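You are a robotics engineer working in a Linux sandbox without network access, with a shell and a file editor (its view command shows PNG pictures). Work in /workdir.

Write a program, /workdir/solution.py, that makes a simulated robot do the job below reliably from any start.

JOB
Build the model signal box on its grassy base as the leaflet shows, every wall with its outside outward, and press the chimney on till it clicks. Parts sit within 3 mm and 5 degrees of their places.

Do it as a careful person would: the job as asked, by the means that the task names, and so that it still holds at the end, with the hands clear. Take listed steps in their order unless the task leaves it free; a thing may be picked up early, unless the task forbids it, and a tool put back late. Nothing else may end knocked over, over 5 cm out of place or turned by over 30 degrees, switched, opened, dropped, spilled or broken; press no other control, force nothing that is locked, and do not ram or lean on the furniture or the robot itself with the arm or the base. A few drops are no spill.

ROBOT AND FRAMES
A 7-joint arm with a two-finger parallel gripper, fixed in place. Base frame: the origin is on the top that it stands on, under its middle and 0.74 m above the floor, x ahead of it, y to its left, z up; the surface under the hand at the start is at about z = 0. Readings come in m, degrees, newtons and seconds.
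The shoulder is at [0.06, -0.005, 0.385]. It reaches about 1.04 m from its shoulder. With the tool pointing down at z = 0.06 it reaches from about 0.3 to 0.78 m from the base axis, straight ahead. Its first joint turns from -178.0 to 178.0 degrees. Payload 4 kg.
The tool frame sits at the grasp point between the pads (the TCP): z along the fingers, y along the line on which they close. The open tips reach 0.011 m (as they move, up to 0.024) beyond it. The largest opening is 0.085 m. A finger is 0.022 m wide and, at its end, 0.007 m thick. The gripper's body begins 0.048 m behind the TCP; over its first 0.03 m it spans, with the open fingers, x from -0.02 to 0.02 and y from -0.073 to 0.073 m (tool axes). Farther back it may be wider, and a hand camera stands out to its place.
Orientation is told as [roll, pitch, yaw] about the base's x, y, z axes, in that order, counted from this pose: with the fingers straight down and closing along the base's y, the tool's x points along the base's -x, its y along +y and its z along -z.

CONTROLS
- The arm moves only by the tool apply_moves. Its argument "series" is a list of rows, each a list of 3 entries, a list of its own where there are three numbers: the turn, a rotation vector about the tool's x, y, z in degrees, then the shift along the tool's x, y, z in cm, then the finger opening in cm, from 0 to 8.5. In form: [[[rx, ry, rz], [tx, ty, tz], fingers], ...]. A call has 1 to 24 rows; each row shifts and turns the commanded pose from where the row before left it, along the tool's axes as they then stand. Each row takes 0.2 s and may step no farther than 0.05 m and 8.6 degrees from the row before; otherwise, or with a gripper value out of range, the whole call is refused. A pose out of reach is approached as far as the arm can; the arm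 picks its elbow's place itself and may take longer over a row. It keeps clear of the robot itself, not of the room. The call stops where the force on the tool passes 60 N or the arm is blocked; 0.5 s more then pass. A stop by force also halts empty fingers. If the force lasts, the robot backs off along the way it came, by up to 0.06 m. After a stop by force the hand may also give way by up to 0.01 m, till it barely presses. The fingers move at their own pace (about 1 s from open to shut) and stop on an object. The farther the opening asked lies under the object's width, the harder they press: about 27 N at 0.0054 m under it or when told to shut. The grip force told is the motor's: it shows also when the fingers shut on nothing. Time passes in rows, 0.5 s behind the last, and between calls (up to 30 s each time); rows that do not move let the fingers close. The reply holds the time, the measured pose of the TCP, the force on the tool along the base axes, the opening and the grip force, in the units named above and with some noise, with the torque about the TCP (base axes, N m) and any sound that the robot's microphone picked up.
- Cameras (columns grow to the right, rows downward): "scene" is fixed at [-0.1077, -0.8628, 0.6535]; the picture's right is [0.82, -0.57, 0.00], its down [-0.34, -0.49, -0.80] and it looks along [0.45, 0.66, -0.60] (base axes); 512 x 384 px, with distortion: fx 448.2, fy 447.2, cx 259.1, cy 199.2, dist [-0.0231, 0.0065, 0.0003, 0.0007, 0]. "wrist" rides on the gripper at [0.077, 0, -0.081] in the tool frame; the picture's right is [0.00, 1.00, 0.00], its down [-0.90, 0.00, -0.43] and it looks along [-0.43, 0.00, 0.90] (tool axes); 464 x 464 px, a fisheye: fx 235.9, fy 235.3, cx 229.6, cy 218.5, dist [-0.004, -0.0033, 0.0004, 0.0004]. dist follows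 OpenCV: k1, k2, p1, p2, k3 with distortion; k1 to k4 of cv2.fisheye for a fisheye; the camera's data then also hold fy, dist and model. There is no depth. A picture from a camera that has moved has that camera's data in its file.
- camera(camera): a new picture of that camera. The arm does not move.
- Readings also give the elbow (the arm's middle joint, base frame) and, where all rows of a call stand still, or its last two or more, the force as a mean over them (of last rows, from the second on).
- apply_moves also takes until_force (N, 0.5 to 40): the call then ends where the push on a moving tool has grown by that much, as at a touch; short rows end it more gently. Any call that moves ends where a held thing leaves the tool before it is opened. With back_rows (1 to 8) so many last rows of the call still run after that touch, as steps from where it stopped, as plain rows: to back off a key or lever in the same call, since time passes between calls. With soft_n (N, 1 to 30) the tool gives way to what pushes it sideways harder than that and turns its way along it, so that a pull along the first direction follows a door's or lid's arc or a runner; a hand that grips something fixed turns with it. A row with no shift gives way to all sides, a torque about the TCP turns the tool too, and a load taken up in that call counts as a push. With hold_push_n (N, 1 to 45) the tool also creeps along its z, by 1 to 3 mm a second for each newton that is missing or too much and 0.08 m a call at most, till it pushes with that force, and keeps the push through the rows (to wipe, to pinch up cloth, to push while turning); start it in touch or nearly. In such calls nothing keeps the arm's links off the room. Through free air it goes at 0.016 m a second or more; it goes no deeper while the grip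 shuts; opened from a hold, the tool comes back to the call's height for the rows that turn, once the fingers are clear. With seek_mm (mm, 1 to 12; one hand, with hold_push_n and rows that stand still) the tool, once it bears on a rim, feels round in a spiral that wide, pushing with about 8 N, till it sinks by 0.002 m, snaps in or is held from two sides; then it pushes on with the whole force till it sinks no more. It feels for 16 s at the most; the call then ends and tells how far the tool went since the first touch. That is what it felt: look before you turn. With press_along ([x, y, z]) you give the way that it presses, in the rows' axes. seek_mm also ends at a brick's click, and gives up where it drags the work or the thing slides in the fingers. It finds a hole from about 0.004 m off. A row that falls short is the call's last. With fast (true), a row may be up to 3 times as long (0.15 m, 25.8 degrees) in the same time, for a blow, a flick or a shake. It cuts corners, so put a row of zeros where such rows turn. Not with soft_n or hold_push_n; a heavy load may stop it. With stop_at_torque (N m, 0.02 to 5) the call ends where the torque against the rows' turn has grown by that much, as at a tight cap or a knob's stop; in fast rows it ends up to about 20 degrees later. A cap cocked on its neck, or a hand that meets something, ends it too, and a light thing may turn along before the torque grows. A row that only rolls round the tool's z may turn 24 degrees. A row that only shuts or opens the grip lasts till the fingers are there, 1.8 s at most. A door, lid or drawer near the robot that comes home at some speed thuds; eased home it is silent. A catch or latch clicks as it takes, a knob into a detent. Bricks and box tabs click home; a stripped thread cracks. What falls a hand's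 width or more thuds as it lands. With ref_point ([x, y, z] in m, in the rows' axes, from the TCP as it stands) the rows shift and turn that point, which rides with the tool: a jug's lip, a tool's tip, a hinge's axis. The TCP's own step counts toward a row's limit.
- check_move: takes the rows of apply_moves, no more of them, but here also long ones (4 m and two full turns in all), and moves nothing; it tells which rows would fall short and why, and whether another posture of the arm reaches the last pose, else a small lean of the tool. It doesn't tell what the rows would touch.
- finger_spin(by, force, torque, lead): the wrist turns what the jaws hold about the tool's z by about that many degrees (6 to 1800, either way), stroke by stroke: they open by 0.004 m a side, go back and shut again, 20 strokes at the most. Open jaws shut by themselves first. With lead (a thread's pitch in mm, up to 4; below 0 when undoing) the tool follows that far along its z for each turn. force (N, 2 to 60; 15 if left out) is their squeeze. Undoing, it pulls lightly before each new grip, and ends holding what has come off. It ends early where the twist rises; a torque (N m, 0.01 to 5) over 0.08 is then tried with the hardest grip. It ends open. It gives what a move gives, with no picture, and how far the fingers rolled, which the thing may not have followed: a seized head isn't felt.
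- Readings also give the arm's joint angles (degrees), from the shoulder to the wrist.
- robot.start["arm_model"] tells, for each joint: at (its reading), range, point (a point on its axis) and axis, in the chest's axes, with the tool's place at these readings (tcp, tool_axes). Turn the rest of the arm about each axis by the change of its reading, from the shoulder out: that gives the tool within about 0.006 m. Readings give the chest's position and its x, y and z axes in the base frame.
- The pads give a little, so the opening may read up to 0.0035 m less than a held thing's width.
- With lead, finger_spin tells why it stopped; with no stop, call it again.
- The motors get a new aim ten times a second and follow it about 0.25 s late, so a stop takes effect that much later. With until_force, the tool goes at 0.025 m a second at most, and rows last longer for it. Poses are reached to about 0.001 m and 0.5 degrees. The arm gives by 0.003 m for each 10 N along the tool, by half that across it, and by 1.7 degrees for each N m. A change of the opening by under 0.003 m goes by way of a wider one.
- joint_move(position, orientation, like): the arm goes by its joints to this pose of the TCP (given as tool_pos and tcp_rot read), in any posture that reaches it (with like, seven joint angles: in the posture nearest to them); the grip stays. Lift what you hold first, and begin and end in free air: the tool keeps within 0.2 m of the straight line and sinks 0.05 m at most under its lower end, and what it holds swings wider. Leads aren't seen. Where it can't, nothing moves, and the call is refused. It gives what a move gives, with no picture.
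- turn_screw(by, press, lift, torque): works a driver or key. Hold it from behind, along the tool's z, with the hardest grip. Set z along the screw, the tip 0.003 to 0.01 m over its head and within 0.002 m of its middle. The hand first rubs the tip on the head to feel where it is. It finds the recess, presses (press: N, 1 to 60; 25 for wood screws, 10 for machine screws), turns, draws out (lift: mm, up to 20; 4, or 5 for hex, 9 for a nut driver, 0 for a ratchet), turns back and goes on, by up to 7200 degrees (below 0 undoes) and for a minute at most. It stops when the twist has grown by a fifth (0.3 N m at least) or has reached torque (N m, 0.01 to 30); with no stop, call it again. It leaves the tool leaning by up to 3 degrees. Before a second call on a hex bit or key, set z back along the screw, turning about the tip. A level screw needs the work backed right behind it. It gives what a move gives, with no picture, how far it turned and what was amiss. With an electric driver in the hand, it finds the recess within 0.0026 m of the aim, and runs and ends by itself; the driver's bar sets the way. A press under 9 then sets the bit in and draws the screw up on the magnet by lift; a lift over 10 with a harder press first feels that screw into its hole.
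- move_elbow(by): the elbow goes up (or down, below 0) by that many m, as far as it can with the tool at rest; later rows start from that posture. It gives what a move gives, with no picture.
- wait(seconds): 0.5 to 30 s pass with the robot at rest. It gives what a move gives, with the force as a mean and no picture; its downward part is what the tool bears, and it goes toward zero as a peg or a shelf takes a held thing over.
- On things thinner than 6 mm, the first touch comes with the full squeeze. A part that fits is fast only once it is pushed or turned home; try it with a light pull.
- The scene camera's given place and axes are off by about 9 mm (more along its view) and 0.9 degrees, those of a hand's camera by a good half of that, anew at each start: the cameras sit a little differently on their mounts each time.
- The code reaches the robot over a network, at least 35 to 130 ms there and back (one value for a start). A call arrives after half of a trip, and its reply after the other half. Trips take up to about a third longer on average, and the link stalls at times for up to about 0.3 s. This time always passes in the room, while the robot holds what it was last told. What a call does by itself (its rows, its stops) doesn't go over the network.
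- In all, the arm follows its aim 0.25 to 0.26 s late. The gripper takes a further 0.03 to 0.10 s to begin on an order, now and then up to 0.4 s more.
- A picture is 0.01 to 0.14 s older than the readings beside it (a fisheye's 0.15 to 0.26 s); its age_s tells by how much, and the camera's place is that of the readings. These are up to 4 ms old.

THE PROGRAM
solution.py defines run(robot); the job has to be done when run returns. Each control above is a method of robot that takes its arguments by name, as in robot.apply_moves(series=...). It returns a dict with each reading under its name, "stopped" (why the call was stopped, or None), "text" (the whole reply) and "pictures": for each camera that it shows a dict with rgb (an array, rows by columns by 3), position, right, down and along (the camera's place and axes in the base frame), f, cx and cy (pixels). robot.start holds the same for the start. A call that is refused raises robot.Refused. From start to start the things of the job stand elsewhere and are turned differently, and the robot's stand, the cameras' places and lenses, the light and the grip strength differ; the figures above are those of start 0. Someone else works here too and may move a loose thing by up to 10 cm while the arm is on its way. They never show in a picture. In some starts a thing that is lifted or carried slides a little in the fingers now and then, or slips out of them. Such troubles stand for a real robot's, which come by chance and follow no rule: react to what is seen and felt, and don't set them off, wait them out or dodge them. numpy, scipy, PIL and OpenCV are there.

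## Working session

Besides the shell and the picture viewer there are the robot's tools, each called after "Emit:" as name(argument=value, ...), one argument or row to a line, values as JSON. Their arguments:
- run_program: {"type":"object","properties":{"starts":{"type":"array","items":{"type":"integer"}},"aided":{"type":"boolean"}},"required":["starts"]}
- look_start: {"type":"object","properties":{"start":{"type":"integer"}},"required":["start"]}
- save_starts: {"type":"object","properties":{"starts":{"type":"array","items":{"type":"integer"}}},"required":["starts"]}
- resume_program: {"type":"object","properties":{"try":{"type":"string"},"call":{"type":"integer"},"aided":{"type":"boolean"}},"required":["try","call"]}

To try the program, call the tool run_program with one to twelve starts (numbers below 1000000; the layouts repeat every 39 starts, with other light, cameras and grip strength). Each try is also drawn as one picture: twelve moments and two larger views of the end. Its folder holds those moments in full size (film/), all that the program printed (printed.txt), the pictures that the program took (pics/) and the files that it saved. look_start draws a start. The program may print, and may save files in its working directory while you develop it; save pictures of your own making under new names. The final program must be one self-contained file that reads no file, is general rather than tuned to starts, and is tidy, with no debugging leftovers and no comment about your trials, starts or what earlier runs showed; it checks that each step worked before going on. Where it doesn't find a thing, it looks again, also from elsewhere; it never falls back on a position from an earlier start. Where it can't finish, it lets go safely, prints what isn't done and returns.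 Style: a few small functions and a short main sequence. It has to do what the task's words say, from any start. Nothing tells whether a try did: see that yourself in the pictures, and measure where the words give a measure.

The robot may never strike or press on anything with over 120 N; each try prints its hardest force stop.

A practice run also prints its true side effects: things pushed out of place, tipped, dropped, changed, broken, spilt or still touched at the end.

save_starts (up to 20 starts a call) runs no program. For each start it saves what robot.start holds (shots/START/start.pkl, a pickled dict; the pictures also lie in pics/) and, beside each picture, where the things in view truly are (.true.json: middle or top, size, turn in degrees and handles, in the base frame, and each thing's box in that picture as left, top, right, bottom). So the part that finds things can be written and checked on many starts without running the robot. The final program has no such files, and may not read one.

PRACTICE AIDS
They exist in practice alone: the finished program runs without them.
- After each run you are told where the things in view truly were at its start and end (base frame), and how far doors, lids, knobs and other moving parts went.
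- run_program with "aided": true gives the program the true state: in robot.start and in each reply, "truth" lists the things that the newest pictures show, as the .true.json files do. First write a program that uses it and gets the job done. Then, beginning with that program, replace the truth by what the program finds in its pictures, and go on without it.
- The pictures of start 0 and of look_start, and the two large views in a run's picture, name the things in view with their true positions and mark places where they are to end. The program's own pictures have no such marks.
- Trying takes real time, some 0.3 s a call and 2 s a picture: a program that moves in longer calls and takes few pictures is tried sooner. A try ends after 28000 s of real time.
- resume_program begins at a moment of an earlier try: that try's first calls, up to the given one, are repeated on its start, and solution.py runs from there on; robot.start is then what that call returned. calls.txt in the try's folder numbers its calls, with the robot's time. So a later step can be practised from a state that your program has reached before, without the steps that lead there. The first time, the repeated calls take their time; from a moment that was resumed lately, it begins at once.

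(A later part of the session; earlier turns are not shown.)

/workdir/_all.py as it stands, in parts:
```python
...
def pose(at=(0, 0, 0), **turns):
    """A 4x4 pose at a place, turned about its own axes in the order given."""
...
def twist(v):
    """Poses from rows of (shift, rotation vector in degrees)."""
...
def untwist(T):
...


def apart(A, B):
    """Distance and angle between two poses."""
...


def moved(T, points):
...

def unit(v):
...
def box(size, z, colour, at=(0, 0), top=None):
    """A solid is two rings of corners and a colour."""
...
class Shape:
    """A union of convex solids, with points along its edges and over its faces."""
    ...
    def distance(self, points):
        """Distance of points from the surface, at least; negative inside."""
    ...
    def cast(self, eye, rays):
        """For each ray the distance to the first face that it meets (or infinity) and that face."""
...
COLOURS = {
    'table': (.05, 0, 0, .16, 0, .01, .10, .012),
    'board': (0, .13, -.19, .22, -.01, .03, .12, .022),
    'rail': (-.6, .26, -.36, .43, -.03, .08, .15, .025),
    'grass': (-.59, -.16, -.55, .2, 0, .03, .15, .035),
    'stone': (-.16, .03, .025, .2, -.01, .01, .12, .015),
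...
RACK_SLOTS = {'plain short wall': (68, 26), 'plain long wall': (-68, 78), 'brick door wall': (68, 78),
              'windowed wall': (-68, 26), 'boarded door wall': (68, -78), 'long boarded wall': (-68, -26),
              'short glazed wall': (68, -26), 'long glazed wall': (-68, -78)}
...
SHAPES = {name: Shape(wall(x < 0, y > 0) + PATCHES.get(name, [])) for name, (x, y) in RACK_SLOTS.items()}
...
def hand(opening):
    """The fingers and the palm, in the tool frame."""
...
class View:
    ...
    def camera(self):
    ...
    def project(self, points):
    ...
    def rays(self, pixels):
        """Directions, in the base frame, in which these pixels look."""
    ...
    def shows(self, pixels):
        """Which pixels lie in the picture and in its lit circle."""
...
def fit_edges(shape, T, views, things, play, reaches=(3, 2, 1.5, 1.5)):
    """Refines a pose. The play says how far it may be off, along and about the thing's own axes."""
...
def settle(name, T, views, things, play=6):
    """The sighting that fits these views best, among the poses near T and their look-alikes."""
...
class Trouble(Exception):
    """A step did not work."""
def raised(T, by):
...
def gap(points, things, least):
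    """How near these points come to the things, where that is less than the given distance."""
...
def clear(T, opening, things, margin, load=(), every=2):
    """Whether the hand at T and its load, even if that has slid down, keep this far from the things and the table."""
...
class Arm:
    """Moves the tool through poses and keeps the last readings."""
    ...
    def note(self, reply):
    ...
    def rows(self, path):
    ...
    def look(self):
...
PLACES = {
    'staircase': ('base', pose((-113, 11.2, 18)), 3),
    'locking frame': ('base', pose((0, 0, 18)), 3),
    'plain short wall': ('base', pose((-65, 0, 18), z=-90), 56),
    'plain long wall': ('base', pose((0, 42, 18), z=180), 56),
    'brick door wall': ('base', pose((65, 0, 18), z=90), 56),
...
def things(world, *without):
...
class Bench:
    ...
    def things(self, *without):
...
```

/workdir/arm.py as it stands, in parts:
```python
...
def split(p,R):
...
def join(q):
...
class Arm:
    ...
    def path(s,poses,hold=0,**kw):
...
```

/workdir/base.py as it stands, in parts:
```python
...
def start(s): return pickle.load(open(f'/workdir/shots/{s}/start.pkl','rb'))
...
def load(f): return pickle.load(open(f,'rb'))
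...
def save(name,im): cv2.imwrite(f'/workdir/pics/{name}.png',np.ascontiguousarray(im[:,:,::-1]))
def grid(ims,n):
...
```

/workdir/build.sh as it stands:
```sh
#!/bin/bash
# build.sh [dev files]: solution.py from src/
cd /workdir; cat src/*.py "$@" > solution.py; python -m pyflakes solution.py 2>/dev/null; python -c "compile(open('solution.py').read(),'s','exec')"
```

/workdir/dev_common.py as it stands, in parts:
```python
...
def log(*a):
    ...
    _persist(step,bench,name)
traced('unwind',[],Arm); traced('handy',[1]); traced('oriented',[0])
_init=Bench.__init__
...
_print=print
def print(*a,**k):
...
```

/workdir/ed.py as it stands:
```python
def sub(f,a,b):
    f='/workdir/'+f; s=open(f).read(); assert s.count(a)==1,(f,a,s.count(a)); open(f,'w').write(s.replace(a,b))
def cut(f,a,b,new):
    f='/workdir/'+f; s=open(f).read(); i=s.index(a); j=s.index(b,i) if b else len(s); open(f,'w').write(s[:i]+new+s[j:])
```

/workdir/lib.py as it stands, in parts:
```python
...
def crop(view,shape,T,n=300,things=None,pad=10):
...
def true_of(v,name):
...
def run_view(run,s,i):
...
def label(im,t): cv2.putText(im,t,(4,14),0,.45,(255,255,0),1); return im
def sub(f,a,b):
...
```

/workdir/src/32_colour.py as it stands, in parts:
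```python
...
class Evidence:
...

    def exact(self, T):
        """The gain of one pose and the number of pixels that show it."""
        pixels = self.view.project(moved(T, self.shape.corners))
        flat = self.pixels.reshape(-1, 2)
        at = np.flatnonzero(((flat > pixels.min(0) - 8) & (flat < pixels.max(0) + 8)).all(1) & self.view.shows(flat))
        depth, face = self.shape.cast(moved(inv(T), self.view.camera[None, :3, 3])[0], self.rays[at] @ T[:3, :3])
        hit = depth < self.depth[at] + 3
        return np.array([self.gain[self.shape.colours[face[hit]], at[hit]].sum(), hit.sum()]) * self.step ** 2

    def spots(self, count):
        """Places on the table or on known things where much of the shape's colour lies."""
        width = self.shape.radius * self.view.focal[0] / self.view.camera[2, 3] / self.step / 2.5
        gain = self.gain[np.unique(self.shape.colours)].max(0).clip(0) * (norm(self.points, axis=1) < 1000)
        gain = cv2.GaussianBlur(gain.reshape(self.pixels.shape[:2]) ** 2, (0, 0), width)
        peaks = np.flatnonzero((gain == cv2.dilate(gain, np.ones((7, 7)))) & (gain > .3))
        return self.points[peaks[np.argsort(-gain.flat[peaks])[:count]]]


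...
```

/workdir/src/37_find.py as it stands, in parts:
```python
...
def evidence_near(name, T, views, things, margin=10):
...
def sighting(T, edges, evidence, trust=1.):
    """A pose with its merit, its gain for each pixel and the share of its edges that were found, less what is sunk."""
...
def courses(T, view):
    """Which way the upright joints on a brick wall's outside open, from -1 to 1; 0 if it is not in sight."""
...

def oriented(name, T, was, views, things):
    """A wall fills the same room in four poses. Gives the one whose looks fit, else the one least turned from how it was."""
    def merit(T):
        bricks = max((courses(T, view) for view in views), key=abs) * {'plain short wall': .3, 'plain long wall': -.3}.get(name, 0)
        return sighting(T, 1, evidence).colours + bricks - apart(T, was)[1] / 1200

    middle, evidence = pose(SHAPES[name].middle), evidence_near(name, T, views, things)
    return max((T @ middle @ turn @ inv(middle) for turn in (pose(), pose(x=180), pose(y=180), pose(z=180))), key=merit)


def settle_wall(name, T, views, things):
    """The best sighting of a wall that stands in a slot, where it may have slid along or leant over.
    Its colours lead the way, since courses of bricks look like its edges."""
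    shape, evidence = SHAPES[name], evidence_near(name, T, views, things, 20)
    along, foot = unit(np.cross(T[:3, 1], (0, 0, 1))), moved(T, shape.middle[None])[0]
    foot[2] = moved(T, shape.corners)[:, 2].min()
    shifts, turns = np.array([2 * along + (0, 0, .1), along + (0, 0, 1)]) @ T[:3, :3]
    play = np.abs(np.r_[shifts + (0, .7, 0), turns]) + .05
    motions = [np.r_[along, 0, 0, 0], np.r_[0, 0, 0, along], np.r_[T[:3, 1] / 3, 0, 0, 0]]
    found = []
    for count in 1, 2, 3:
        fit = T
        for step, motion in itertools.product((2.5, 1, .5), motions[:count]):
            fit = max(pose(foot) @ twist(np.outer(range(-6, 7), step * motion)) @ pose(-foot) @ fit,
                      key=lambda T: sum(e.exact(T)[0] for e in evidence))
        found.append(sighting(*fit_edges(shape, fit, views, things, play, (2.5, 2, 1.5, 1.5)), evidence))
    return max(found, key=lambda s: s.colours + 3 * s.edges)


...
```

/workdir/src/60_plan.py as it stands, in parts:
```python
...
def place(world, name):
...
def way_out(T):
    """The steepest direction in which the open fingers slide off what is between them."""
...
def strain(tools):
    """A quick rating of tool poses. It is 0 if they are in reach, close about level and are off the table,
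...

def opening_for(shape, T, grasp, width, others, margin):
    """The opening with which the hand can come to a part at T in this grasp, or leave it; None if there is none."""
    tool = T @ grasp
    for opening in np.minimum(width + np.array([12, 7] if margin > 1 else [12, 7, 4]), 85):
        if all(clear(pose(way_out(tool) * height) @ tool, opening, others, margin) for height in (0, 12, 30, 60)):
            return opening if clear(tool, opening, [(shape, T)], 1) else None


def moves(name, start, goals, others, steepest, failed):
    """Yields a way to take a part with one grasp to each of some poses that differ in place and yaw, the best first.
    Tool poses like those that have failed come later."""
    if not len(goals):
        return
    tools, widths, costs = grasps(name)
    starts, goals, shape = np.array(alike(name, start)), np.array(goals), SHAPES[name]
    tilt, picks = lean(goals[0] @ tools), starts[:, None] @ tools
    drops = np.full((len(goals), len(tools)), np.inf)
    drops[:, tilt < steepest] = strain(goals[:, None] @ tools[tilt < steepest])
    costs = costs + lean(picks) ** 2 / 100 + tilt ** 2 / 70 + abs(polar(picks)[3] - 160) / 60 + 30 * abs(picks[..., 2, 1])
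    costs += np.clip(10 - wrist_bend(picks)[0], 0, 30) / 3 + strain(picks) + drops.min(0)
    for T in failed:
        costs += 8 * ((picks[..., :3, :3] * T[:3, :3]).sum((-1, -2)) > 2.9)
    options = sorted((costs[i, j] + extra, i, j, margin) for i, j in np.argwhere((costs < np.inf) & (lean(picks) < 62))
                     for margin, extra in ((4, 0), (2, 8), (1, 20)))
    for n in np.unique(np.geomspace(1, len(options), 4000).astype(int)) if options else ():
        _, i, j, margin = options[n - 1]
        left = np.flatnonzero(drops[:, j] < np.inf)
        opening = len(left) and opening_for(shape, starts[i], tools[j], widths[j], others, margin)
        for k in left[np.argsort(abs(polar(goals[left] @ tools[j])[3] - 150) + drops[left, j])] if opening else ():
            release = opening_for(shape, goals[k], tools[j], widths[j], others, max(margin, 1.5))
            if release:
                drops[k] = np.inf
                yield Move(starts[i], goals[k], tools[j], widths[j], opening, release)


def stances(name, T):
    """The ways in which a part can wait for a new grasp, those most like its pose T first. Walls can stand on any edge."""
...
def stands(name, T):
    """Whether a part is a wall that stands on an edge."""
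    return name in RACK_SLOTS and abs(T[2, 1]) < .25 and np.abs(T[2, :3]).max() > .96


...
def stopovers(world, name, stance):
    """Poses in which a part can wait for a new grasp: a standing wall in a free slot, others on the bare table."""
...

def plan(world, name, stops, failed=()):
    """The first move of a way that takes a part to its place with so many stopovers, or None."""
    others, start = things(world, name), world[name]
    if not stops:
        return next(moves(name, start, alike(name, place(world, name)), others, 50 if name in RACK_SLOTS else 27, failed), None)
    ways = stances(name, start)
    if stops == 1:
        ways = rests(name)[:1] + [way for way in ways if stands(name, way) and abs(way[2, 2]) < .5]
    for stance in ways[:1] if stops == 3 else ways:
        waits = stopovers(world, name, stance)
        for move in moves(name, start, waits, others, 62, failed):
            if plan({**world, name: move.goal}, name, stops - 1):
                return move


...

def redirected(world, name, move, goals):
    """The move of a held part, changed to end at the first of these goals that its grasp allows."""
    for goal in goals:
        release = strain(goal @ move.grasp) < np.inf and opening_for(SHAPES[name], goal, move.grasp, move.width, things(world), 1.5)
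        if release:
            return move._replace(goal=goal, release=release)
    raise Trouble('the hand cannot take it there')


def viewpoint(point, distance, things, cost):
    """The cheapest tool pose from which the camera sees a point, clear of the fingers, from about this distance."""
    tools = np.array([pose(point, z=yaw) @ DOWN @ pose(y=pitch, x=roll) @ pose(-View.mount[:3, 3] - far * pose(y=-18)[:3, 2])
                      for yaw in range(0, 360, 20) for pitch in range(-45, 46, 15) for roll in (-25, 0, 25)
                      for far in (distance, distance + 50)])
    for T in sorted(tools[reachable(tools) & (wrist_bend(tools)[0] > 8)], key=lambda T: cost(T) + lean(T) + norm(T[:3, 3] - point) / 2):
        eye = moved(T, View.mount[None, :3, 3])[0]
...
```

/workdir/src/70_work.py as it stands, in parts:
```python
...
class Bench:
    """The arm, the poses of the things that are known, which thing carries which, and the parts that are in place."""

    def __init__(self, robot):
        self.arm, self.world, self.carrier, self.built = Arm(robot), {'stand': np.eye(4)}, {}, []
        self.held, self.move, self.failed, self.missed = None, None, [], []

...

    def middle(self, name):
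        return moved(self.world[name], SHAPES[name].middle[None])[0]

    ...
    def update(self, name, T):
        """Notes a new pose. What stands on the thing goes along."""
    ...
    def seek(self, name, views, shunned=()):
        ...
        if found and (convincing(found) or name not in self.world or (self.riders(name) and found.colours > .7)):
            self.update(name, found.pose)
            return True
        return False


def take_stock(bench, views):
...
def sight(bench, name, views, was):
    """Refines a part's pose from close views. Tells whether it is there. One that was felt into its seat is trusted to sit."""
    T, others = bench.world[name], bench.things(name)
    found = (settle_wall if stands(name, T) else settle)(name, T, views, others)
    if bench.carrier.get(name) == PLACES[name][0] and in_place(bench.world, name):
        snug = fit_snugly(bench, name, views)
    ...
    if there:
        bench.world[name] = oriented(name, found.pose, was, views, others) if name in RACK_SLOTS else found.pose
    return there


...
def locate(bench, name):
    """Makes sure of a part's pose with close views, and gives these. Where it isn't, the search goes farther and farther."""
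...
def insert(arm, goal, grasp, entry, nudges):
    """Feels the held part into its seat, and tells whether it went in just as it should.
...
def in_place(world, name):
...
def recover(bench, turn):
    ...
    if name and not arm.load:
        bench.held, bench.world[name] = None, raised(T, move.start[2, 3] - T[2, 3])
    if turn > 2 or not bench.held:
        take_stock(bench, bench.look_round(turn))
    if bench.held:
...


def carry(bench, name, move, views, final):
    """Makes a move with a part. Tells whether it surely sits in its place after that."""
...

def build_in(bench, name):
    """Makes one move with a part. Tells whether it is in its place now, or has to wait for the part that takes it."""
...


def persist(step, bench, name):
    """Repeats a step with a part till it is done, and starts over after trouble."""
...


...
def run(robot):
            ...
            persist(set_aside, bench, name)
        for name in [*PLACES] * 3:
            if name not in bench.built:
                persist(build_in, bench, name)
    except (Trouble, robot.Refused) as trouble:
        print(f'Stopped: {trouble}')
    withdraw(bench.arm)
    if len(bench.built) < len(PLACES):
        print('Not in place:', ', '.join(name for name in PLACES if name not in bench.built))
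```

```bash
cd /workdir && rm -rf src_old8 && cp -r src src_old8 && cat > e1.py <<'EOF'
from ed import *
cut('src/32_colour.py','    def exact(self, T):','    def spots(self, count):','''    def covered(self, T):
        """The pixels that would show the shape in this pose, and its faces there."""
        pixels = self.view.project(moved(T, self.shape.corners))
        flat = self.pixels.reshape(-1, 2)
        at = np.flatnonzero(((flat > pixels.min(0) - 8) & (flat < pixels.max(0) + 8)).all(1) & self.view.shows(flat))
        depth, face = self.shape.cast(moved(inv(T), self.view.camera[None, :3, 3])[0], self.rays[at] @ T[:3, :3])
        hit = depth < self.depth[at] + 3
        return at[hit], face[hit]

    def exact(self, T):
        """The gain of one pose and the number of pixels that show it."""
        at, face = self.covered(T)
        return np.array([self.gain[self.shape.colours[face], at].sum(), len(at)]) * self.step ** 2

    def likeness(self, T):
        """How well the hues follow the pattern on a wall's broad faces, and the weight of that. A plain face gets a quarter."""
        at, face = self.covered(T)
        broad = np.abs(self.shape.planes[face, 1]) > .9
        drawn, seen = np.array(list(COLOURS.values()))[self.shape.colours[face[broad]], 2], self.tones[at[broad], 2]
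        return np.corrcoef(drawn, seen)[0, 1] if len(set(drawn)) > 1 and seen.std() else .25, broad.sum() + 1

''')
cut('src/37_find.py','def oriented(name, T, was, views, things):','def settle_wall(','''def flips(name, T):
    """The four poses in which a wall fills the same room."""
    middle = pose(SHAPES[name].middle)
    return [T @ middle @ turn @ inv(middle) for turn in (pose(), pose(x=180), pose(y=180), pose(z=180))]


def oriented(name, T, was, views, things):
    """The flip of a wall whose looks fit, else the one least turned from how it was."""
    def merit(T):
        bricks = max((courses(T, view) for view in views), key=abs) * {'plain short wall': .3, 'plain long wall': -.3}.get(name, 0)
        likeness, weights = zip(*(e.likeness(T) for e in evidence))
        colours = sighting(T, 1, evidence).colours * (.3 if PLACES[name][0] == 'floor' else 1)
        return colours + 2 * np.average(likeness, weights=weights) + bricks - apart(T, was)[1] / 1200

    evidence = evidence_near(name, T, views, things)
    return max(flips(name, T), key=merit)


''')
EOF
python e1.py && cat test_orient.py && cat > test_orient3.py <<'EOF'
from lib import *
def merits(name,T,views,th):
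    ev=evidence_near(name,T,views,th); out=[]
    for P in flips(name,T):
        br=max((courses(P,v) for v in views),key=abs)*{'plain short wall':.3,'plain long wall':-.3}.get(name,0)
        l,w=zip(*(e.likeness(P) for e in ev)); out.append([sighting(P,1,ev).colours,np.average(l,weights=w),br])
    return np.array(out)
out=[]
for a in sys.argv[1:]:
    run,s=map(int,a.split(':')); N=len(glob.glob(f'runs/{run:03d}_start{s}/v*.pkl')); count=collections.Counter()
    for i in range(11,min(N,90)):
        v=run_view(run,s,i); W=v.d['world']
        if v.d['load']: continue
        for n in RACK_SLOTS:
            if n not in W: continue
            t=true_of(v,n); S=SHAPES[n]; c=moved(W[n],S.middle[None])[0]
            if not t or t['tilt']>2 or norm(np.array(t['centre'])*1000-c)>2 or W[n][2,2]<.9: continue
            d=v.camera[:3,3]-c; face=-unit(d)@W[n][:3,1]; key=(n,face>0)
            if norm(d)>210 or abs(face)<.35 or count[key]>0 or norm(v.project(c[None])[0]-v.centre)>150: continue
            th=things(W,n); ev=evidence_near(n,W[n],[v],th); T0,e=fit_edges(S,W[n],[v],th,np.array([1,.7,.1,1,.05,.5]),(2,1.5))
            if ev[0].exact(T0)[1]<1500: continue
            count[key]+=1; out.append(dict(a=a,i=i,n=n,face=face,r=merits(n,T0,[v],th)))
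pickle.dump(out,open(f'ori3_{sys.argv[1]}.pkl','wb'))
EOF
(python test_orient3.py 25:1 25:17 25:34 25:35 25:36 25:13 24:8 24:10 24:20 & python test_orient3.py 25:16 25:23 25:28 25:30 25:22 24:21 24:24 24:31 24:3; wait) 2>&1 | tail -5
cat > ori_eval3.py <<'EOF'
import pickle,glob,numpy as np
np.set_printoptions(suppress=True,linewidth=220,precision=2)
D=sum((pickle.load(open(f,'rb')) for f in glob.glob('ori3_2*.pkl')),[])
for n in dict.fromkeys(d['n'] for d in D):
  for side in (True,False):
    R=np.array([d['r'] for d in D if d['n']==n and (d['face']>0)==side])
    if not len(R): continue
    w=np.array([.3 if 'glazed' in n or 'boarded' in n else 1,2,1]); M=R@w
    m=M[:,:1]-M[:,1:]; print(f'{n[:14]:14s}','out' if side else 'in ',len(R),'min',m.min(0),'10%',np.percentile(m,10,axis=0),'med',np.median(m,0))
EOF
python ori_eval3.py
```

```text
from lib import *
out=[]; ims=[]
for a in sys.argv[2:]:
    run,s=map(int,a.split(':')); seen=set()
    for l in open(f'runs/{run:03d}_start{s}/log.txt'):
        m=re.match(r'\[\d+ v(\d+)\] settle_wall (.*) -> S\(.*?\[(.*?)\]',l)
        if not m or m[2] in seen or sys.argv[1] not in m[2]: continue
        i,n=int(m[1]),m[2]; seen.add(n); v=run_view(run,s,i); W=v.d['world']; T=twist(np.array(m[3].split(),float)); th=things(W,n); S=SHAPES[n]
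        mid=pose(S.middle); ev=evidence_near(n,T,[v],th); c=np.array([sighting(T@mid@q@inv(mid),1,ev).colours for q in (pose(),pose(x=180),pose(y=180),pose(z=180))])
        face=-unit(v.camera[:3,3]-moved(T,S.middle[None])[0])@T[:3,1]
        out.append((c[0]-c[1:].max(),a,n,face,c))
        if n=='long glazed wall' and len(ims)<6:
            x,z=np.meshgrid(np.arange(-64,64,.25),np.arange(52,-2,-.25)); ims.append(label(bright(cv2.remap(v.rgb,np.float32(v.project(moved(T,np.stack([x,0*x-2.5*np.sign(face),z],-1)))),None,cv2.INTER_CUBIC)),f'{a} {c[0]-c[1:].max():.2f}'))
for n in dict.fromkeys(o[2] for o in out):
    O=sorted([o for o in out if o[2]==n],key=lambda o:o[0]); print(n,np.array([o[0] for o in O]),'worst',O[0][1],round(O[0][3],2),O[0][4])
if ims: save('a',grid(ims,3))
plain short wa out 18 min [3.95 0.42 3.95] 10% [4.14 0.44 4.14] med [4.34 0.52 4.34]
short glazed w out 17 min [ 1.8   1.74 -0.1 ] 10% [1.82 1.77 0.03] med [2.14 2.02 0.43]
short glazed w in  16 min [2.27 2.19 0.39] 10% [2.29 2.2  0.4 ] med [2.41 2.31 0.42]
brick door wal out 18 min [3.06 0.42 3.06] 10% [3.88 0.47 3.88] med [5.21 0.55 5.21]
boarded door w out 15 min [1.49 2.45 1.49] 10% [1.56 2.53 1.56] med [1.58 2.6  1.58]
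boarded door w in  16 min [0.36 0.   0.55] 10% [0.42 0.   0.63] med [0.53 0.   0.67]
plain long wal out 17 min [5.1  0.42 5.1 ] 10% [5.22 0.46 5.22] med [5.37 0.49 5.37]
plain long wal in  10 min [5.01 0.   4.94] 10% [5.22 0.   5.21] med [5.36 0.   5.34]
long boarded w out 18 min [-0.65  0.08 -0.65] 10% [0.85 1.48 0.85] med [1.16 1.77 1.16]
long boarded w in  18 min [0.6  0.   0.48] 10% [0.63 0.   0.53] med [0.64 0.   0.58]
windowed wall  out 18 min [3.63 0.19 3.63] 10% [3.68 0.33 3.68] med [4.06 0.4  4.06]
long glazed wa out 16 min [1.38 1.19 0.16] 10% [1.4  1.2  0.25] med [2.04 1.98 0.35]
long glazed wa in  17 min [2.46 2.34 0.17] 10% [2.67 2.53 0.2 ] med [2.89 2.68 0.26]
```

```bash
cd /workdir && cat > e2.py <<'EOF'
from ed import *
cut('src/60_plan.py','def opening_for(','def moves(','''def opening_for(shape, T, grasp, width, others, margin):
    """The opening with which the hand can come to a part at T in this grasp, or leave it; None if there is none."""
    tool, least = T @ grasp, min(margin, 1)
    for opening in np.minimum(width + np.array([12, 7] if margin > 1 else [12, 7, 4]), 85):
        if all(clear(pose(way_out(tool) * height) @ tool, opening, others, margin) for height in (0, 12, 30, 60)):
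            shuts = gap(moved(tool, hand(round(width)).edges[0]), others, least) == least
            return opening if shuts and clear(tool, opening, [(shape, T)], least) else None


''')
cut('src/60_plan.py','def redirected(','def viewpoint(','''def redirected(world, name, move, goals):
    """The move of a held part, changed to end at the first of these goals that its grasp allows, if need be with a touch."""
    for margin, goal in itertools.product((1.5, 0, -3), goals):
        release = strain(raised(goal @ move.grasp, 3)) < np.inf and opening_for(SHAPES[name], goal, move.grasp, move.width, things(world), margin)
        if release:
            return move._replace(goal=goal, release=release)
    raise Trouble('the hand cannot take it there')


''')
sub('src/60_plan.py',"abs(T[2, 1]) < .25 and np.abs(T[2, :3]).max() > .96","abs(T[2, 1]) < .3 and np.abs(T[2, :3]).max() > .95")
sub('src/60_plan.py','''def plan(world, name, stops''','''def distance(world, name, T, other):
    """How far a part at T is from another thing, up to 40."""
    return gap(moved(T, SHAPES[name].points), [(SHAPES[other], world[other])], 40)


def neighbours(world, name):
    """The parts that are near a part, the nearest first."""
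    gaps = {other: distance(world, name, world[name], other) for other in PLACES if other in world and other != name}
    return sorted((other for other in gaps if gaps[other] < 40), key=gaps.get)


def plan(world, name, stops''')
W='src/70_work.py'
sub(W,'''    """The arm, the poses of the things that are known, which thing carries which, and the parts that are in place."""
''','''    """The arm, the poses of the things that are known, which thing carries which, the parts that are in place,
    and the strays, which have fallen or had to be searched for."""
''')
sub(W,"self.held, self.move, self.failed, self.missed = None, None, [], []","self.held, self.move, self.failed, self.missed, self.strays = None, None, [], [], set()")
sub(W,'''            self.update(name, found.pose)
            return True
        return False
''','''            self.update(name, found.pose)
            self.strays |= {name} & set(RACK_SLOTS)
            return True
        return False
''')
sub(W,'''    found = (settle_wall if stands(name, T) else settle)(name, T, views, others)
''','''    doubt = name in RACK_SLOTS and (name in bench.strays or not stands(name, T))
    if stands(name, T):
        found = max((settle_wall(name, P, views, others) for P in flips(name, T)[:4 if doubt else 1]), key=lambda s: s.colours + 3 * s.edges)
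    else:
        found = settle(name, T, views, others)
''')
sub(W,"oriented(name, found.pose, was, views, others) if name in RACK_SLOTS else found.pose","oriented(name, found.pose, was, views, others) if doubt else found.pose")
sub(W,'''        bench.held, bench.world[name] = None, raised(T, move.start[2, 3] - T[2, 3])
''','''        bench.held, bench.world[name] = None, raised(T, move.start[2, 3] - T[2, 3])
        bench.strays.add(name)
''')
cut(W,'def build_in(','def persist(','''def check_round(bench, name, views):
    """Looks at what a stray may have hit. Parts of the model that can be knocked over are left to be checked anew."""
    for other in neighbours(bench.world, name):
        if other not in bench.built:
            if not sight(bench, other, views, bench.world[other]):
                locate(bench, other)
        elif other == 'staircase' or other in ('stove', 'lever frame') and name in RACK_SLOTS:
            bench.built.remove(other)


def make_room(bench, name):
    """Moves a loose neighbour of a part farther off."""
    world = bench.world
    for other in neighbours(world, name):
        if other not in bench.built:
            views = locate(bench, other)
            waits = [T for T in stopovers(world, other, stances(other, world[other])[0]) if distance(world, other, T, name) > 25]
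            for move in moves(other, world[other], waits, things(world, other), 62, bench.failed):
                return carry(bench, other, move, views, False)
    raise Trouble('there is no way to take it')


def build_in(bench, name):
    """Makes one move with a part. Tells whether it is in its place now, or has to wait for the part that takes it."""
    host = PLACES[name][0]
    if host not in ['base', *bench.built]:
        return True
    views = locate(bench, name)
    if not in_place(bench.world, name):
        if name in bench.strays:
            check_round(bench, name, views)
        plans = ((stops, plan(bench.world, name, stops, bench.failed)) for stops in range(4))
        stops, move = next((pair for pair in plans if pair[1]), (0, None))
        if not (carry(bench, name, move, views, not stops) if move else make_room(bench, name)):
            return False
    bench.carrier[name], bench.failed = host, []
    bench.built.append(name)
    return True


''')
sub(W,'''        for name in [*PLACES] * 3:
            if name not in bench.built:
                persist(build_in, bench, name)
''','''        for _ in range(3 * len(PLACES)):
            if bench.left():
                persist(build_in, bench, bench.left()[0])
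''')
sub(W,'''    if len(bench.built) < len(PLACES):
        print('Not in place:', ', '.join(name for name in PLACES if name not in bench.built))
''','''    if bench.left():
        print('Not in place:', ', '.join(bench.left()))
''')
sub(W,'''    def middle(self, name):''','''    def left(self):
        return [name for name in PLACES if name not in self.built]

    def middle(self, name):''')
EOF
python e2.py && python - <<'EOF'
import sys; sys.path.insert(0,'/workdir')
from lib import *
v=run_view(25,22,44); W=v.d['world']; W['lever frame']=twist([307.1,-572.6,0,0,0,64.1]); t=time.time()
m=plan(W,'lever frame',0); print(untwist(m.grasp),m.opening,m.release,time.time()-t, moved(m.grasp,hand(14).corners)[:,2].min())
v=run_view(25,15,45); W=v.d['world']; n='windowed wall'
for k in range(4):
    t=time.time(); m=plan(W,n,k); print(k,m and (untwist(m.grasp),m.opening),time.time()-t)
print(neighbours(W,n))
for o in neighbours(W,n):
    waits=[T for T in stopovers(W,o,stances(o,W[o])[0]) if distance(W,o,T,n)>25]
    print(o,len(waits),[untwist(m.goal) for m in itertools.islice(moves(o,W[o],waits,things(W,o),62,[]),1)])
EOF
```

```text
[   2.56    0.     29.25   -0.   -174.     -0.  ] 25.8 25.8 2.1946029663085938 3.752695627581417
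0 None 1.449859619140625
1 None 8.558084964752197
2 None 14.178791761398315
3 None 5.946657419204712
['long boarded wall', 'short glazed wall']
long boarded wall 4 [array([363.05, 436.23,   6.  ,  -0.  ,  -0.  , -90.04])]
short glazed wall 8 [array([258.89, 300.31,   6.  ,  -0.  ,  -0.  , -90.04])]
```

```bash
cd /workdir && cat > dev_drop.py <<'EOF'


# dev: drops each listed part once on its way, then lets the program recover
DROP=list(RACK_SLOTS); _dropped=set(); _follow=Arm.follow
def follow(self,path,rest=0,**o):
    b=LAST['bench']
    if self.load and b.held in DROP and b.held==LAST.get('part') and b.held not in _dropped and len(path)>5 and not o and norm((path[-1]-path[0])[:2,3])>100:
        _dropped.add(b.held); rng=np.random.default_rng(int(abs(self.tool[0,3])*1000)); k=rng.integers(1,max(3,len(path)*2//3))
        op=self.opening; rows=self.rows([self.aim,*path[:k+2]]); rows[-2][2]=rows[-1][2]=min(8.5,self.hold/10+1.2)
        self.note(self.robot.apply_moves(series=rows[:24])); self.aim=self.tool; log('SABOTAGE',b.held,self.tool[:3,3].round())
        self.note(self.robot.apply_moves(series=[[[0,0,0],[0,0,0],0]])); self.hold=self.width
        raise Trouble('it has slipped')
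    return _follow(self,path,rest,**o)
Arm.follow=follow
_persist2=persist
def persist(step,bench,name):
    if name=='roof' and 'roof' not in DROP: raise Trouble('enough')
    LAST['part']=name
    try: _persist2(step,bench,name)
    except Trouble as e:
        if name not in RACK_SLOTS or bench.held: raise
        log('GIVEN UP',name,e); _print('GIVEN UP',name); bench.built.append(name); bench.failed=[]; bench.missed=[]
_print3=print
def print(*a,**k):
    if 'file' not in k and 'slipped' in a[0]: return log('PRINT',*a)
    _print3(*a,**k)
EOF
sed -i "s/traced('unwind',\[\],Arm);/traced('unwind',[],Arm); traced('make_room',[1]); traced('check_round',[1]);/" dev_common.py
./build.sh dev_common.py dev_drop.py
```

```text
(no output)
```

Emit:
run_program(
  starts=[15,22,30,32,38],
  aided=true,
)

```text
start 15: the program ran to its end; ended at 2930 s after 1633 calls; force stops 0; side effects: none; picture: runs/026_start15/film.png
truly, at the start (base frame, m): grassy kit base middle [0.313, 0.068, 0.04], turned -94.0 degrees; windowed long brick wall middle [0.311, 0.436, 0.034], turned -90.0 degrees; plain long brick wall middle [0.363, 0.436, 0.034], turned -90.0 degrees; plain short brick wall middle [0.311, 0.3, 0.034], turned -90.0 degrees; brick door wall middle [0.363, 0.3, 0.034], turned -90.0 degrees; long glazed wall middle [0.207, 0.436, 0.031], turned -90.0 degrees; long boarded wall middle [0.259, 0.436, 0.031], turned -90.0 degrees; boarded door wall middle [0.207, 0.3, 0.031], turned -90.0 degrees; short glazed wall middle [0.259, 0.3, 0.031], turned -90.0 degrees; locking frame middle [0.124, -0.29, 0.016], turned 121.0 degrees; cabin floor middle [0.273, -0.179, 0.041], turned -95.0 degrees; lever frame middle [0.229, -0.348, 0.019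], turned -45.0 degrees; round stove middle [0.397, -0.337, 0.024], turned -24.0 degrees; slate roof middle [0.504, -0.229, 0.024], turned -91.0 degrees; brick staircase middle [0.382, -0.193, 0.037], turned -156.0 degrees; brick chimney middle [0.446, -0.072, 0.018], turned -89.0 degrees
truly, at the end (base frame, m): grassy kit base middle [0.313, 0.068, 0.04], turned -94.0 degrees; windowed long brick wall middle [0.268, 0.035, 0.046], turned -94.0 degrees; plain long brick wall middle [0.425, 0.154, 0.012], turned 95.0 degrees; plain short brick wall middle [0.316, 0.097, 0.046], turned 176.0 degrees; brick door wall middle [0.306, -0.033, 0.046], turned -5.0 degrees; long glazed wall middle [0.207, 0.436, 0.031], turned -90.0 degrees; long boarded wall middle [0.259, 0.436, 0.031], turned -90.0 degrees; boarded door wall middle [0.316, 0.098, 0.105], turned 176.0 degrees; short glazed wall middle [0.259, 0.3, 0.031], turned -90.0 degrees; cabin floor middle [0.311, 0.033, 0.102], turned -94.0 degrees; lever frame middle [0.292, 0.042, 0.094], turned -94.0 degrees; round stove middle [0.326, -0.006, 0.098], turned 4.0 degrees; slate roof middle [0.505, -0.229, 0.024], turned -92.0 degrees; brick staircase middle [0.331, 0.144, 0.049], turned -94.0 degrees; brick chimney middle [0.446, -0.072, 0.018], turned -89.0 degrees; slotted wall board middle [0.285, 0.38, 0.008], turned -90.0 degrees
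plain long wall: there is no way to take it
plain long wall: there is no way to take it
plain long wall: there is no way to take it
plain long wall: there is no way to take it
GIVEN UP plain long wall
staircase: it is nowhere to be seen
staircase: it is nowhere to be seen
staircase: it is nowhere to be seen
staircase: there is no clear view
staircase: there is no clear view
staircase: there is no clear view
staircase: there is no clear view
Stopped: dev cap
Not in place: staircase, long boarded wall, short glazed wall, long glazed wall, roof, chimney

start 22: the program ran to its end; ended at 2882 s after 1589 calls; force stops 0; side effects: none; picture: runs/026_start22/film.png
truly, at the start (base frame, m): grassy kit base middle [0.297, -0.083, 0.04], turned -86.0 degrees; windowed long brick wall middle [0.301, 0.266, 0.034], turned -87.0 degrees; plain long brick wall middle [0.352, 0.269, 0.034], turned -87.0 degrees; plain short brick wall middle [0.308, 0.13, 0.034], turned -87.0 degrees; brick door wall middle [0.36, 0.133, 0.034], turned -87.0 degrees; long glazed wall middle [0.197, 0.261, 0.031], turned -87.0 degrees; long boarded wall middle [0.249, 0.263, 0.031], turned -87.0 degrees; boarded door wall middle [0.204, 0.125, 0.031], turned -87.0 degrees; short glazed wall middle [0.256, 0.128, 0.031], turned -87.0 degrees; locking frame middle [0.151, -0.244, 0.019], turned -92.0 degrees; cabin floor middle [0.265, -0.415, 0.038], turned 66.0 degrees; lever frame middle [0.307, -0.573, 0.014], turned 64.0 degrees; round stove middle [0.432, -0.481, 0.024], turned 77.0 degrees; slate roof middle [0.469, -0.364, 0.029], turned -175.0 degrees; brick staircase middle [0.072, -0.508, 0.031], turned -24.0 degrees; brick chimney middle [0.574, -0.495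, 0.018], turned -48.0 degrees
truly, at the end (base frame, m): grassy kit base middle [0.297, -0.082, 0.04], turned -86.0 degrees; windowed long brick wall middle [0.257, -0.121, 0.046], turned -86.0 degrees; plain short brick wall middle [0.294, -0.054, 0.046], turned -177.0 degrees; brick door wall middle [0.302, -0.183, 0.046], turned 4.0 degrees; long glazed wall middle [0.298, 0.193, 0.014], turned -88.0 degrees; long boarded wall middle [0.34, -0.116, 0.105], turned 93.0 degrees; boarded door wall middle [0.295, -0.053, 0.105], turned -177.0 degrees; short glazed wall middle [0.302, -0.183, 0.105], turned 3.0 degrees; cabin floor middle [0.298, -0.118, 0.102], turned -87.0 degrees; lever frame middle [0.278, -0.111, 0.094], turned -87.0 degrees; round stove middle [0.319, -0.155, 0.098], turned 85.0 degrees; slate roof middle [0.469, -0.364, 0.029], turned -175.0 degrees; brick staircase middle [0.303, -0.005, 0.049], turned -86.0 degrees; brick chimney middle [0.574, -0.495, 0.018], turned -48.0 degrees; slotted wall board middle [0.239, 0.208, 0.008], turned -88.0 degrees; signal box leaflet middle [0.526, 0.057, 0.133], turned -91.0 degrees
windowed wall: the hand met something
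long glazed wall: the fingers missed it
long glazed wall: there is no way to take it
long glazed wall: there is no way to take it
long glazed wall: there is no way to take it
long glazed wall: the fingers missed it
long glazed wall: the fingers missed it
long glazed wall: the fingers missed it
GIVEN UP long glazed wall
Stopped: enough
Not in place: roof, chimney

start 30: the program ran to its end; ended at 3341 s after 1897 calls; force stops 0; side effects: none; picture: runs/026_start30/film.png
truly, at the start (base frame, m): grassy kit base middle [0.311, -0.106, 0.04], turned -92.0 degrees; windowed long brick wall middle [0.311, 0.236, 0.034], turned -90.0 degrees; plain long brick wall middle [0.363, 0.236, 0.034], turned -90.0 degrees; plain short brick wall middle [0.311, 0.1, 0.034], turned -90.0 degrees; brick door wall middle [0.363, 0.1, 0.034], turned -90.0 degrees; long glazed wall middle [0.207, 0.236, 0.031], turned -90.0 degrees; long boarded wall middle [0.259, 0.236, 0.031], turned -90.0 degrees; boarded door wall middle [0.207, 0.1, 0.031], turned -90.0 degrees; short glazed wall middle [0.259, 0.1, 0.031], turned -90.0 degrees; locking frame middle [0.091, -0.366, 0.013], turned -76.0 degrees; cabin floor middle [0.247, -0.395, 0.041], turned 85.0 degrees; lever frame middle [0.239, -0.626, 0.014], turned -32.0 degrees; round stove middle [0.456, -0.558, 0.018], turned -118.0 degrees; slate roof middle [0.393, -0.375, 0.03], turned -90.0 degrees; brick staircase middle [0.031, -0.548, 0.031], turned -46.0 degrees; brick chimney middle [0.259, -0.559, 0.018], turned 65.0 degrees
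truly, at the end (base frame, m): grassy kit base middle [0.368, -0.116, 0.04], turned -92.0 degrees; windowed long brick wall middle [0.325, -0.15, 0.046], turned -92.0 degrees; plain long brick wall middle [0.405, 0.022, 0.016], turned -180.0 degrees; plain short brick wall middle [0.369, -0.087, 0.046], turned 178.0 degrees; brick door wall middle [0.364, -0.216, 0.046], turned -2.0 degrees; long glazed wall middle [0.324, -0.149, 0.105], turned -92.0 degrees; long boarded wall middle [0.408, -0.152, 0.105], turned 88.0 degrees; boarded door wall middle [0.369, -0.086, 0.105], turned 178.0 degrees; short glazed wall middle [0.364, -0.216, 0.105], turned -2.0 degrees; cabin floor middle [0.366, -0.151, 0.102], turned -92.0 degrees; lever frame middle [0.347, -0.143, 0.094], turned -93.0 degrees; round stove middle [0.382, -0.189, 0.098], turned -108.0 degrees; slate roof middle [0.393, -0.375, 0.03], turned -90.0 degrees; brick staircase middle [0.383, -0.039, 0.049], turned -92.0 degrees; brick chimney middle [0.259, -0.559, 0.018], turned 65.0 degrees; signal box leaflet middle [0.57, -0.12, 0.133], turned -90.0 degrees
base: the views of it disagree
plain short wall: it is not where it was
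plain long wall: there is no way to take it
plain long wall: there is no way to take it
plain long wall: there is no way to take it
plain long wall: there is no way to take it
GIVEN UP plain long wall
brick door wall: it does not go in
brick door wall: it is not where it was
long boarded wall: it does not go in
Stopped: enough
Not in place: roof, chimney

start 32: the program ran to its end; ended at 2317 s after 1450 calls; force stops 0; side effects: none; picture: runs/026_start32/film.png
truly, at the start (base frame, m): grassy kit base middle [0.295, -0.171, 0.04], turned -92.0 degrees; windowed long brick wall middle [0.311, 0.186, 0.034], turned -90.0 degrees; plain long brick wall middle [0.363, 0.186, 0.034], turned -90.0 degrees; plain short brick wall middle [0.311, 0.05, 0.034], turned -90.0 degrees; brick door wall middle [0.363, 0.05, 0.034], turned -90.0 degrees; long glazed wall middle [0.207, 0.186, 0.031], turned -90.0 degrees; long boarded wall middle [0.259, 0.186, 0.031], turned -90.0 degrees; boarded door wall middle [0.207, 0.05, 0.031], turned -90.0 degrees; short glazed wall middle [0.259, 0.05, 0.031], turned -90.0 degrees; locking frame middle [0.273, -0.678, 0.013], turned 170.0 degrees; cabin floor middle [0.252, -0.42, 0.041], turned -90.0 degrees; lever frame middle [0.446, -0.662, 0.014], turned 16.0 degrees; round stove middle [0.167, -0.553, 0.024], turned 118.0 degrees; slate roof middle [0.393, -0.425, 0.03], turned -90.0 degrees; brick staircase middle [0.093, -0.461, 0.031], turned 119.0 degrees; brick chimney middle [0.207, -0.515, 0.024], turned 82.0 degrees
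truly, at the end (base frame, m): grassy kit base middle [0.295, -0.171, 0.04], turned -92.0 degrees; windowed long brick wall middle [0.224, -0.215, 0.021], turned 63.0 degrees; plain long brick wall middle [0.335, -0.208, 0.046], turned 88.0 degrees; plain short brick wall middle [0.297, -0.141, 0.046], turned 178.0 degrees; brick door wall middle [0.292, -0.272, 0.046], turned -2.0 degrees; long glazed wall middle [0.244, 0.187, 0.031], turned -90.0 degrees; long boarded wall middle [0.301, 0.185, 0.03], turned -90.0 degrees; boarded door wall middle [0.248, 0.051, 0.03], turned -90.0 degrees; short glazed wall middle [0.291, 0.051, 0.03], turned -90.0 degrees; locking frame middle [0.294, -0.207, 0.031], turned 88.0 degrees; cabin floor middle [0.252, -0.42, 0.041], turned -90.0 degrees; lever frame middle [0.446, -0.662, 0.014], turned 16.0 degrees; round stove middle [0.167, -0.553, 0.024], turned 118.0 degrees; slate roof middle [0.393, -0.425, 0.03], turned -90.0 degrees; brick staircase middle [0.31, -0.095, 0.049], turned -92.0 degrees; brick chimney middle [0.207, -0.515, 0.024], turned 82.0 degrees
plain short wall: the fingers met something
plain short wall: the fingers met something
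plain long wall: it does not go in
plain long wall: it does not go in
windowed wall: the fingers missed it
windowed wall: there is no way to take it
windowed wall: it does not go in
windowed wall: the hand cannot take it there
windowed wall: it is not where it was
windowed wall: it does not go in
Stopped: the windowed wall keeps failing
Not in place: windowed wall, floor, stove, lever frame, boarded door wall, long boarded wall, short glazed wall, long glazed wall, roof, chimney

start 38: the program ran to its end; ended at 4341 s after 2167 calls; force stops 0; side effects: none; picture: runs/026_start38/film.png
truly, at the start (base frame, m): grassy kit base middle [0.3, -0.132, 0.04], turned -86.0 degrees; windowed long brick wall middle [0.311, 0.236, 0.034], turned -90.0 degrees; plain long brick wall middle [0.363, 0.236, 0.034], turned -90.0 degrees; plain short brick wall middle [0.311, 0.1, 0.034], turned -90.0 degrees; brick door wall middle [0.363, 0.1, 0.034], turned -90.0 degrees; long glazed wall middle [0.207, 0.236, 0.031], turned -90.0 degrees; long boarded wall middle [0.259, 0.236, 0.031], turned -90.0 degrees; boarded door wall middle [0.207, 0.1, 0.031], turned -90.0 degrees; short glazed wall middle [0.259, 0.1, 0.031], turned -90.0 degrees; locking frame middle [0.143, -0.538, 0.019], turned -159.0 degrees; cabin floor middle [0.252, -0.384, 0.041], turned -90.0 degrees; lever frame middle [0.222, -0.544, 0.02], turned 143.0 degrees; round stove middle [0.315, -0.6, 0.018], turned -103.0 degrees; slate roof middle [0.393, -0.388, 0.03], turned -90.0 degrees; brick staircase middle [0.074, -0.377, 0.031], turned 129.0 degrees; brick chimney middle [0.443, -0.507, 0.024], turned -166.0 degrees
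truly, at the end (base frame, m): grassy kit base middle [0.3, -0.132, 0.04], turned -86.0 degrees; windowed long brick wall middle [0.453, 0.072, 0.023], turned -89.0 degrees; plain long brick wall middle [0.405, 0.111, 0.006], turned -90.0 degrees; plain short brick wall middle [0.298, -0.104, 0.046], turned -176.0 degrees; brick door wall middle [0.307, -0.233, 0.046], turned 4.0 degrees; long glazed wall middle [0.294, 0.232, 0.018], turned -81.0 degrees; long boarded wall middle [0.345, -0.166, 0.105], turned 94.0 degrees; boarded door wall middle [0.234, 0.062, 0.044], turned 88.0 degrees; short glazed wall middle [0.308, -0.233, 0.105], turned 4.0 degrees; cabin floor middle [0.303, -0.168, 0.102], turned -86.0 degrees; lever frame middle [0.283, -0.162, 0.094], turned -86.0 degrees; round stove middle [0.323, -0.205, 0.098], turned -86.0 degrees; slate roof middle [0.393, -0.388, 0.03], turned -90.0 degrees; brick staircase middle [0.306, -0.055, 0.049], turned -86.0 degrees; brick chimney middle [0.443, -0.507, 0.024], turned -166.0 degrees; slotted wall board middle [0.284, 0.18, 0.008], turned -90.0 degrees
plain long wall: there is no way to take it
plain long wall: there is no way to take it
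plain long wall: there is no way to take it
plain long wall: there is no way to take it
GIVEN UP plain long wall
windowed wall: there is no clear view
windowed wall: there is no clear view
windowed wall: there is no clear view
windowed wall: there is no clear view
GIVEN UP windowed wall
boarded door wall: it is nowhere to be seen
boarded door wall: it is nowhere to be seen
boarded door wall: it is nowhere to be seen
boarded door wall: it is nowhere to be seen
GIVEN UP boarded door wall
long boarded wall: the fingers met something
short glazed wall: the fingers met something
short glazed wall: the fingers met something
long glazed wall: there is no way to take it
long glazed wall: there is no way to take it
long glazed wall: there is no way to take it
long glazed wall: there is no way to take it
GIVEN UP long glazed wall
Stopped: enough
Not in place: roof, chimney
```

```bash
cd /workdir; for s in 15 22 30 32 38; do echo "== $s"; grep "SABOTAGE\|PRINT\|GIVEN\|make_room" runs/026_start$s/log.txt | grep -v slipped | sed -e 's/  */ /g' | cut -c1-90 | awk '{k=$0; sub(/^\[[^]]*\] /,"",k); if(k!=p) print; p=k}' | grep -v "make_room.*TROUBLE" | head -32; done
```

```text
== 15
[225 v34] SABOTAGE plain short wall [319. 216. 162.]
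[548 v76] SABOTAGE plain long wall [405. 135. 163.]
[585 v86] PRINT plain long wall: there is no way to take it
[613 v94] PRINT plain long wall: there is no way to take it
[642 v102] PRINT plain long wall: there is no way to take it
[670 v110] PRINT plain long wall: there is no way to take it
[670 v110] GIVEN UP plain long wall dev cap
[687 v112] SABOTAGE brick door wall [421. 194. 132.]
[813 v130] SABOTAGE windowed wall [340. 262. 163.]
[998 v157] SABOTAGE boarded door wall [300. 169. 181.]
[1238 v216] PRINT staircase: it is nowhere to be seen
[1567 v318] PRINT staircase: there is no clear view
[1631 v336] PRINT Stopped: dev cap
[1632 v336] PRINT Not in place: staircase, long boarded wall, short glazed wall, long glaz
== 22
[119 v19] SABOTAGE plain short wall [316. 42. 176.]
[245 v38] SABOTAGE plain long wall [379. 217. 162.]
[327 v53] SABOTAGE brick door wall [375. -33. 164.]
[500 v74] SABOTAGE windowed wall [322. 221. 164.]
[604 v88] PRINT windowed wall: the hand met something
[831 v116] SABOTAGE boarded door wall [238. 118. 139.]
[999 v138] SABOTAGE long boarded wall [351. 168. 150.]
[1139 v157] SABOTAGE short glazed wall [315. 123. 184.]
[1329 v180] SABOTAGE long glazed wall [380. 170. 189.]
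[1380 v191] PRINT long glazed wall: the fingers missed it
[1408 v199] PRINT long glazed wall: there is no way to take it
[1436 v207] PRINT long glazed wall: there is no way to take it
[1464 v215] PRINT long glazed wall: there is no way to take it
[1506 v224] PRINT long glazed wall: the fingers missed it
[1587 v242] GIVEN UP long glazed wall dev cap
[1587 v242] PRINT Stopped: enough
[1588 v242] PRINT Not in place: roof, chimney
== 30
[30 v9] PRINT base: the views of it disagree
[154 v31] SABOTAGE plain short wall [335. 33. 161.]
[193 v42] PRINT plain short wall: it is not where it was
[308 v60] SABOTAGE plain long wall [444. 2. 163.]
[379 v73] make_room plain long wall -> False
[516 v91] PRINT plain long wall: there is no way to take it
[544 v99] PRINT plain long wall: there is no way to take it
[572 v107] PRINT plain long wall: there is no way to take it
[600 v115] PRINT plain long wall: there is no way to take it
[600 v115] GIVEN UP plain long wall dev cap
[655 v121] SABOTAGE brick door wall [419. 129. 161.]
[818 v137] PRINT brick door wall: it does not go in
[880 v147] PRINT brick door wall: it is not where it was
[961 v161] SABOTAGE windowed wall [380. 82. 162.]
[1195 v192] SABOTAGE boarded door wall [357. 38. 172.]
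[1318 v211] SABOTAGE long boarded wall [451. 88. 168.]
[1485 v227] PRINT long boarded wall: it does not go in
[1595 v241] SABOTAGE short glazed wall [382. 75. 194.]
[1778 v270] SABOTAGE long glazed wall [344. 65. 196.]
[1895 v287] PRINT Stopped: enough
[1896 v287] PRINT Not in place: roof, chimney
== 32
[124 v20] SABOTAGE plain short wall [316. -49. 175.]
[166 v31] PRINT plain short wall: the fingers met something
[335 v60] SABOTAGE plain long wall [404. -63. 162.]
[526 v83] PRINT plain long wall: it does not go in
[799 v109] SABOTAGE brick door wall [ 352. -189. 159.]
[980 v132] SABOTAGE windowed wall [356. 70. 164.]
[1023 v143] PRINT windowed wall: the fingers missed it
[1093 v160] PRINT windowed wall: there is no way to take it
[1158 v170] PRINT windowed wall: it does not go in
[1262 v190] PRINT windowed wall: the hand cannot take it there
[1317 v205] PRINT windowed wall: it is not where it was
[1430 v217] PRINT windowed wall: it does not go in
[1443 v220] PRINT Stopped: the windowed wall keeps failing
[1449 v220] PRINT Not in place: windowed wall, floor, stove, lever frame, boarded door wal
== 38
[128 v19] SABOTAGE plain short wall [322. 17. 175.]
[373 v43] SABOTAGE plain long wall [413. 103. 162.]
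[505 v75] make_room plain long wall -> False
[513 v77] PRINT plain long wall: there is no way to take it
[541 v85] PRINT plain long wall: there is no way to take it
[569 v93] PRINT plain long wall: there is no way to take it
[600 v101] PRINT plain long wall: there is no way to take it
[600 v101] GIVEN UP plain long wall dev cap
[615 v103] SABOTAGE brick door wall [419. 0. 140.]
[739 v122] SABOTAGE windowed wall [460. 13. 151.]
[767 v130] PRINT windowed wall: there is no clear view
[829 v148] GIVEN UP windowed wall dev cap
[960 v164] SABOTAGE boarded door wall [280. 78. 148.]
[1136 v218] PRINT boarded door wall: it is nowhere to be seen
[1642 v374] GIVEN UP boarded door wall dev cap
[1661 v376] SABOTAGE long boarded wall [342. 173. 145.]
[1703 v387] PRINT long boarded wall: the fingers met something
[1836 v405] PRINT short glazed wall: the fingers met something
[1874 v414] SABOTAGE short glazed wall [390. 9. 185.]
[1921 v425] PRINT short glazed wall: the fingers met something
[2047 v444] SABOTAGE long glazed wall [308. 211. 143.]
[2081 v454] PRINT long glazed wall: there is no way to take it
[2111 v462] PRINT long glazed wall: there is no way to take it
[2138 v470] PRINT long glazed wall: there is no way to take it
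[2165 v478] PRINT long glazed wall: there is no way to take it
[2165 v478] GIVEN UP long glazed wall dev cap
[2165 v478] PRINT Stopped: enough
[2166 v478] PRINT Not in place: roof, chimney
```

```bash
cd /workdir && cat > look.py <<'EOF'
from lib import *
# look.py run:start:view:name ... -> crops with the world drawn
ims=[]
for a in sys.argv[1:]:
    r,s,i,n=a.split(':'); v=run_view(int(r),int(s),int(i)); n=[k for k in SHAPES if k.startswith(n)][0]
    try: W=run_view(int(r),int(s),int(i)+1).d['world']
    except Exception: W=v.d['world']
    t=true_of(v,n); T=W.get(n)
    c=np.array(t['centre'])*1000 if t else moved(T,SHAPES[n].middle[None])[0]
    ball=Shape([box((120,120),(-20,20),'table')],50)
    ims.append(label(crop(v,ball,pose(c),380,[(SHAPES[n],T)] if T is not None else []),a+(f" t{t['tilt']}" if t else '')))
    print(a,t and (t['centre'],t['tilt'],t['yaw']),T is not None and moved(T,SHAPES[n].middle[None])[0].round(1))
save('a',grid(ims,3))
EOF
python look.py 26:15:86:plain\ long 26:22:199:long\ glazed 26:30:91:plain\ long 26:38:77:plain\ long 26:38:454:long\ glazed 26:32:160:windowed
```

```text
26:15:86:plain long ([0.424, 0.155, 0.012], 111, 96.0) [423.7 154.6  12.7]
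26:22:199:long glazed ([0.323, 0.193, 0.014], 76, -87.0) [323.6 193.5  14.1]
26:30:91:plain long ([0.404, 0.02, 0.017], 60, 180.0) [404.8  19.5  17.8]
26:38:77:plain long ([0.406, 0.111, 0.006], 82, -90.0) [405.8 110.7   6.3]
26:38:454:long glazed ([0.294, 0.232, 0.018], 90, -81.0) [293.2 232.   17.6]
26:32:160:windowed ([0.365, 0.119, 0.015], 75, -90.0) [365.  118.1  15. ]
```

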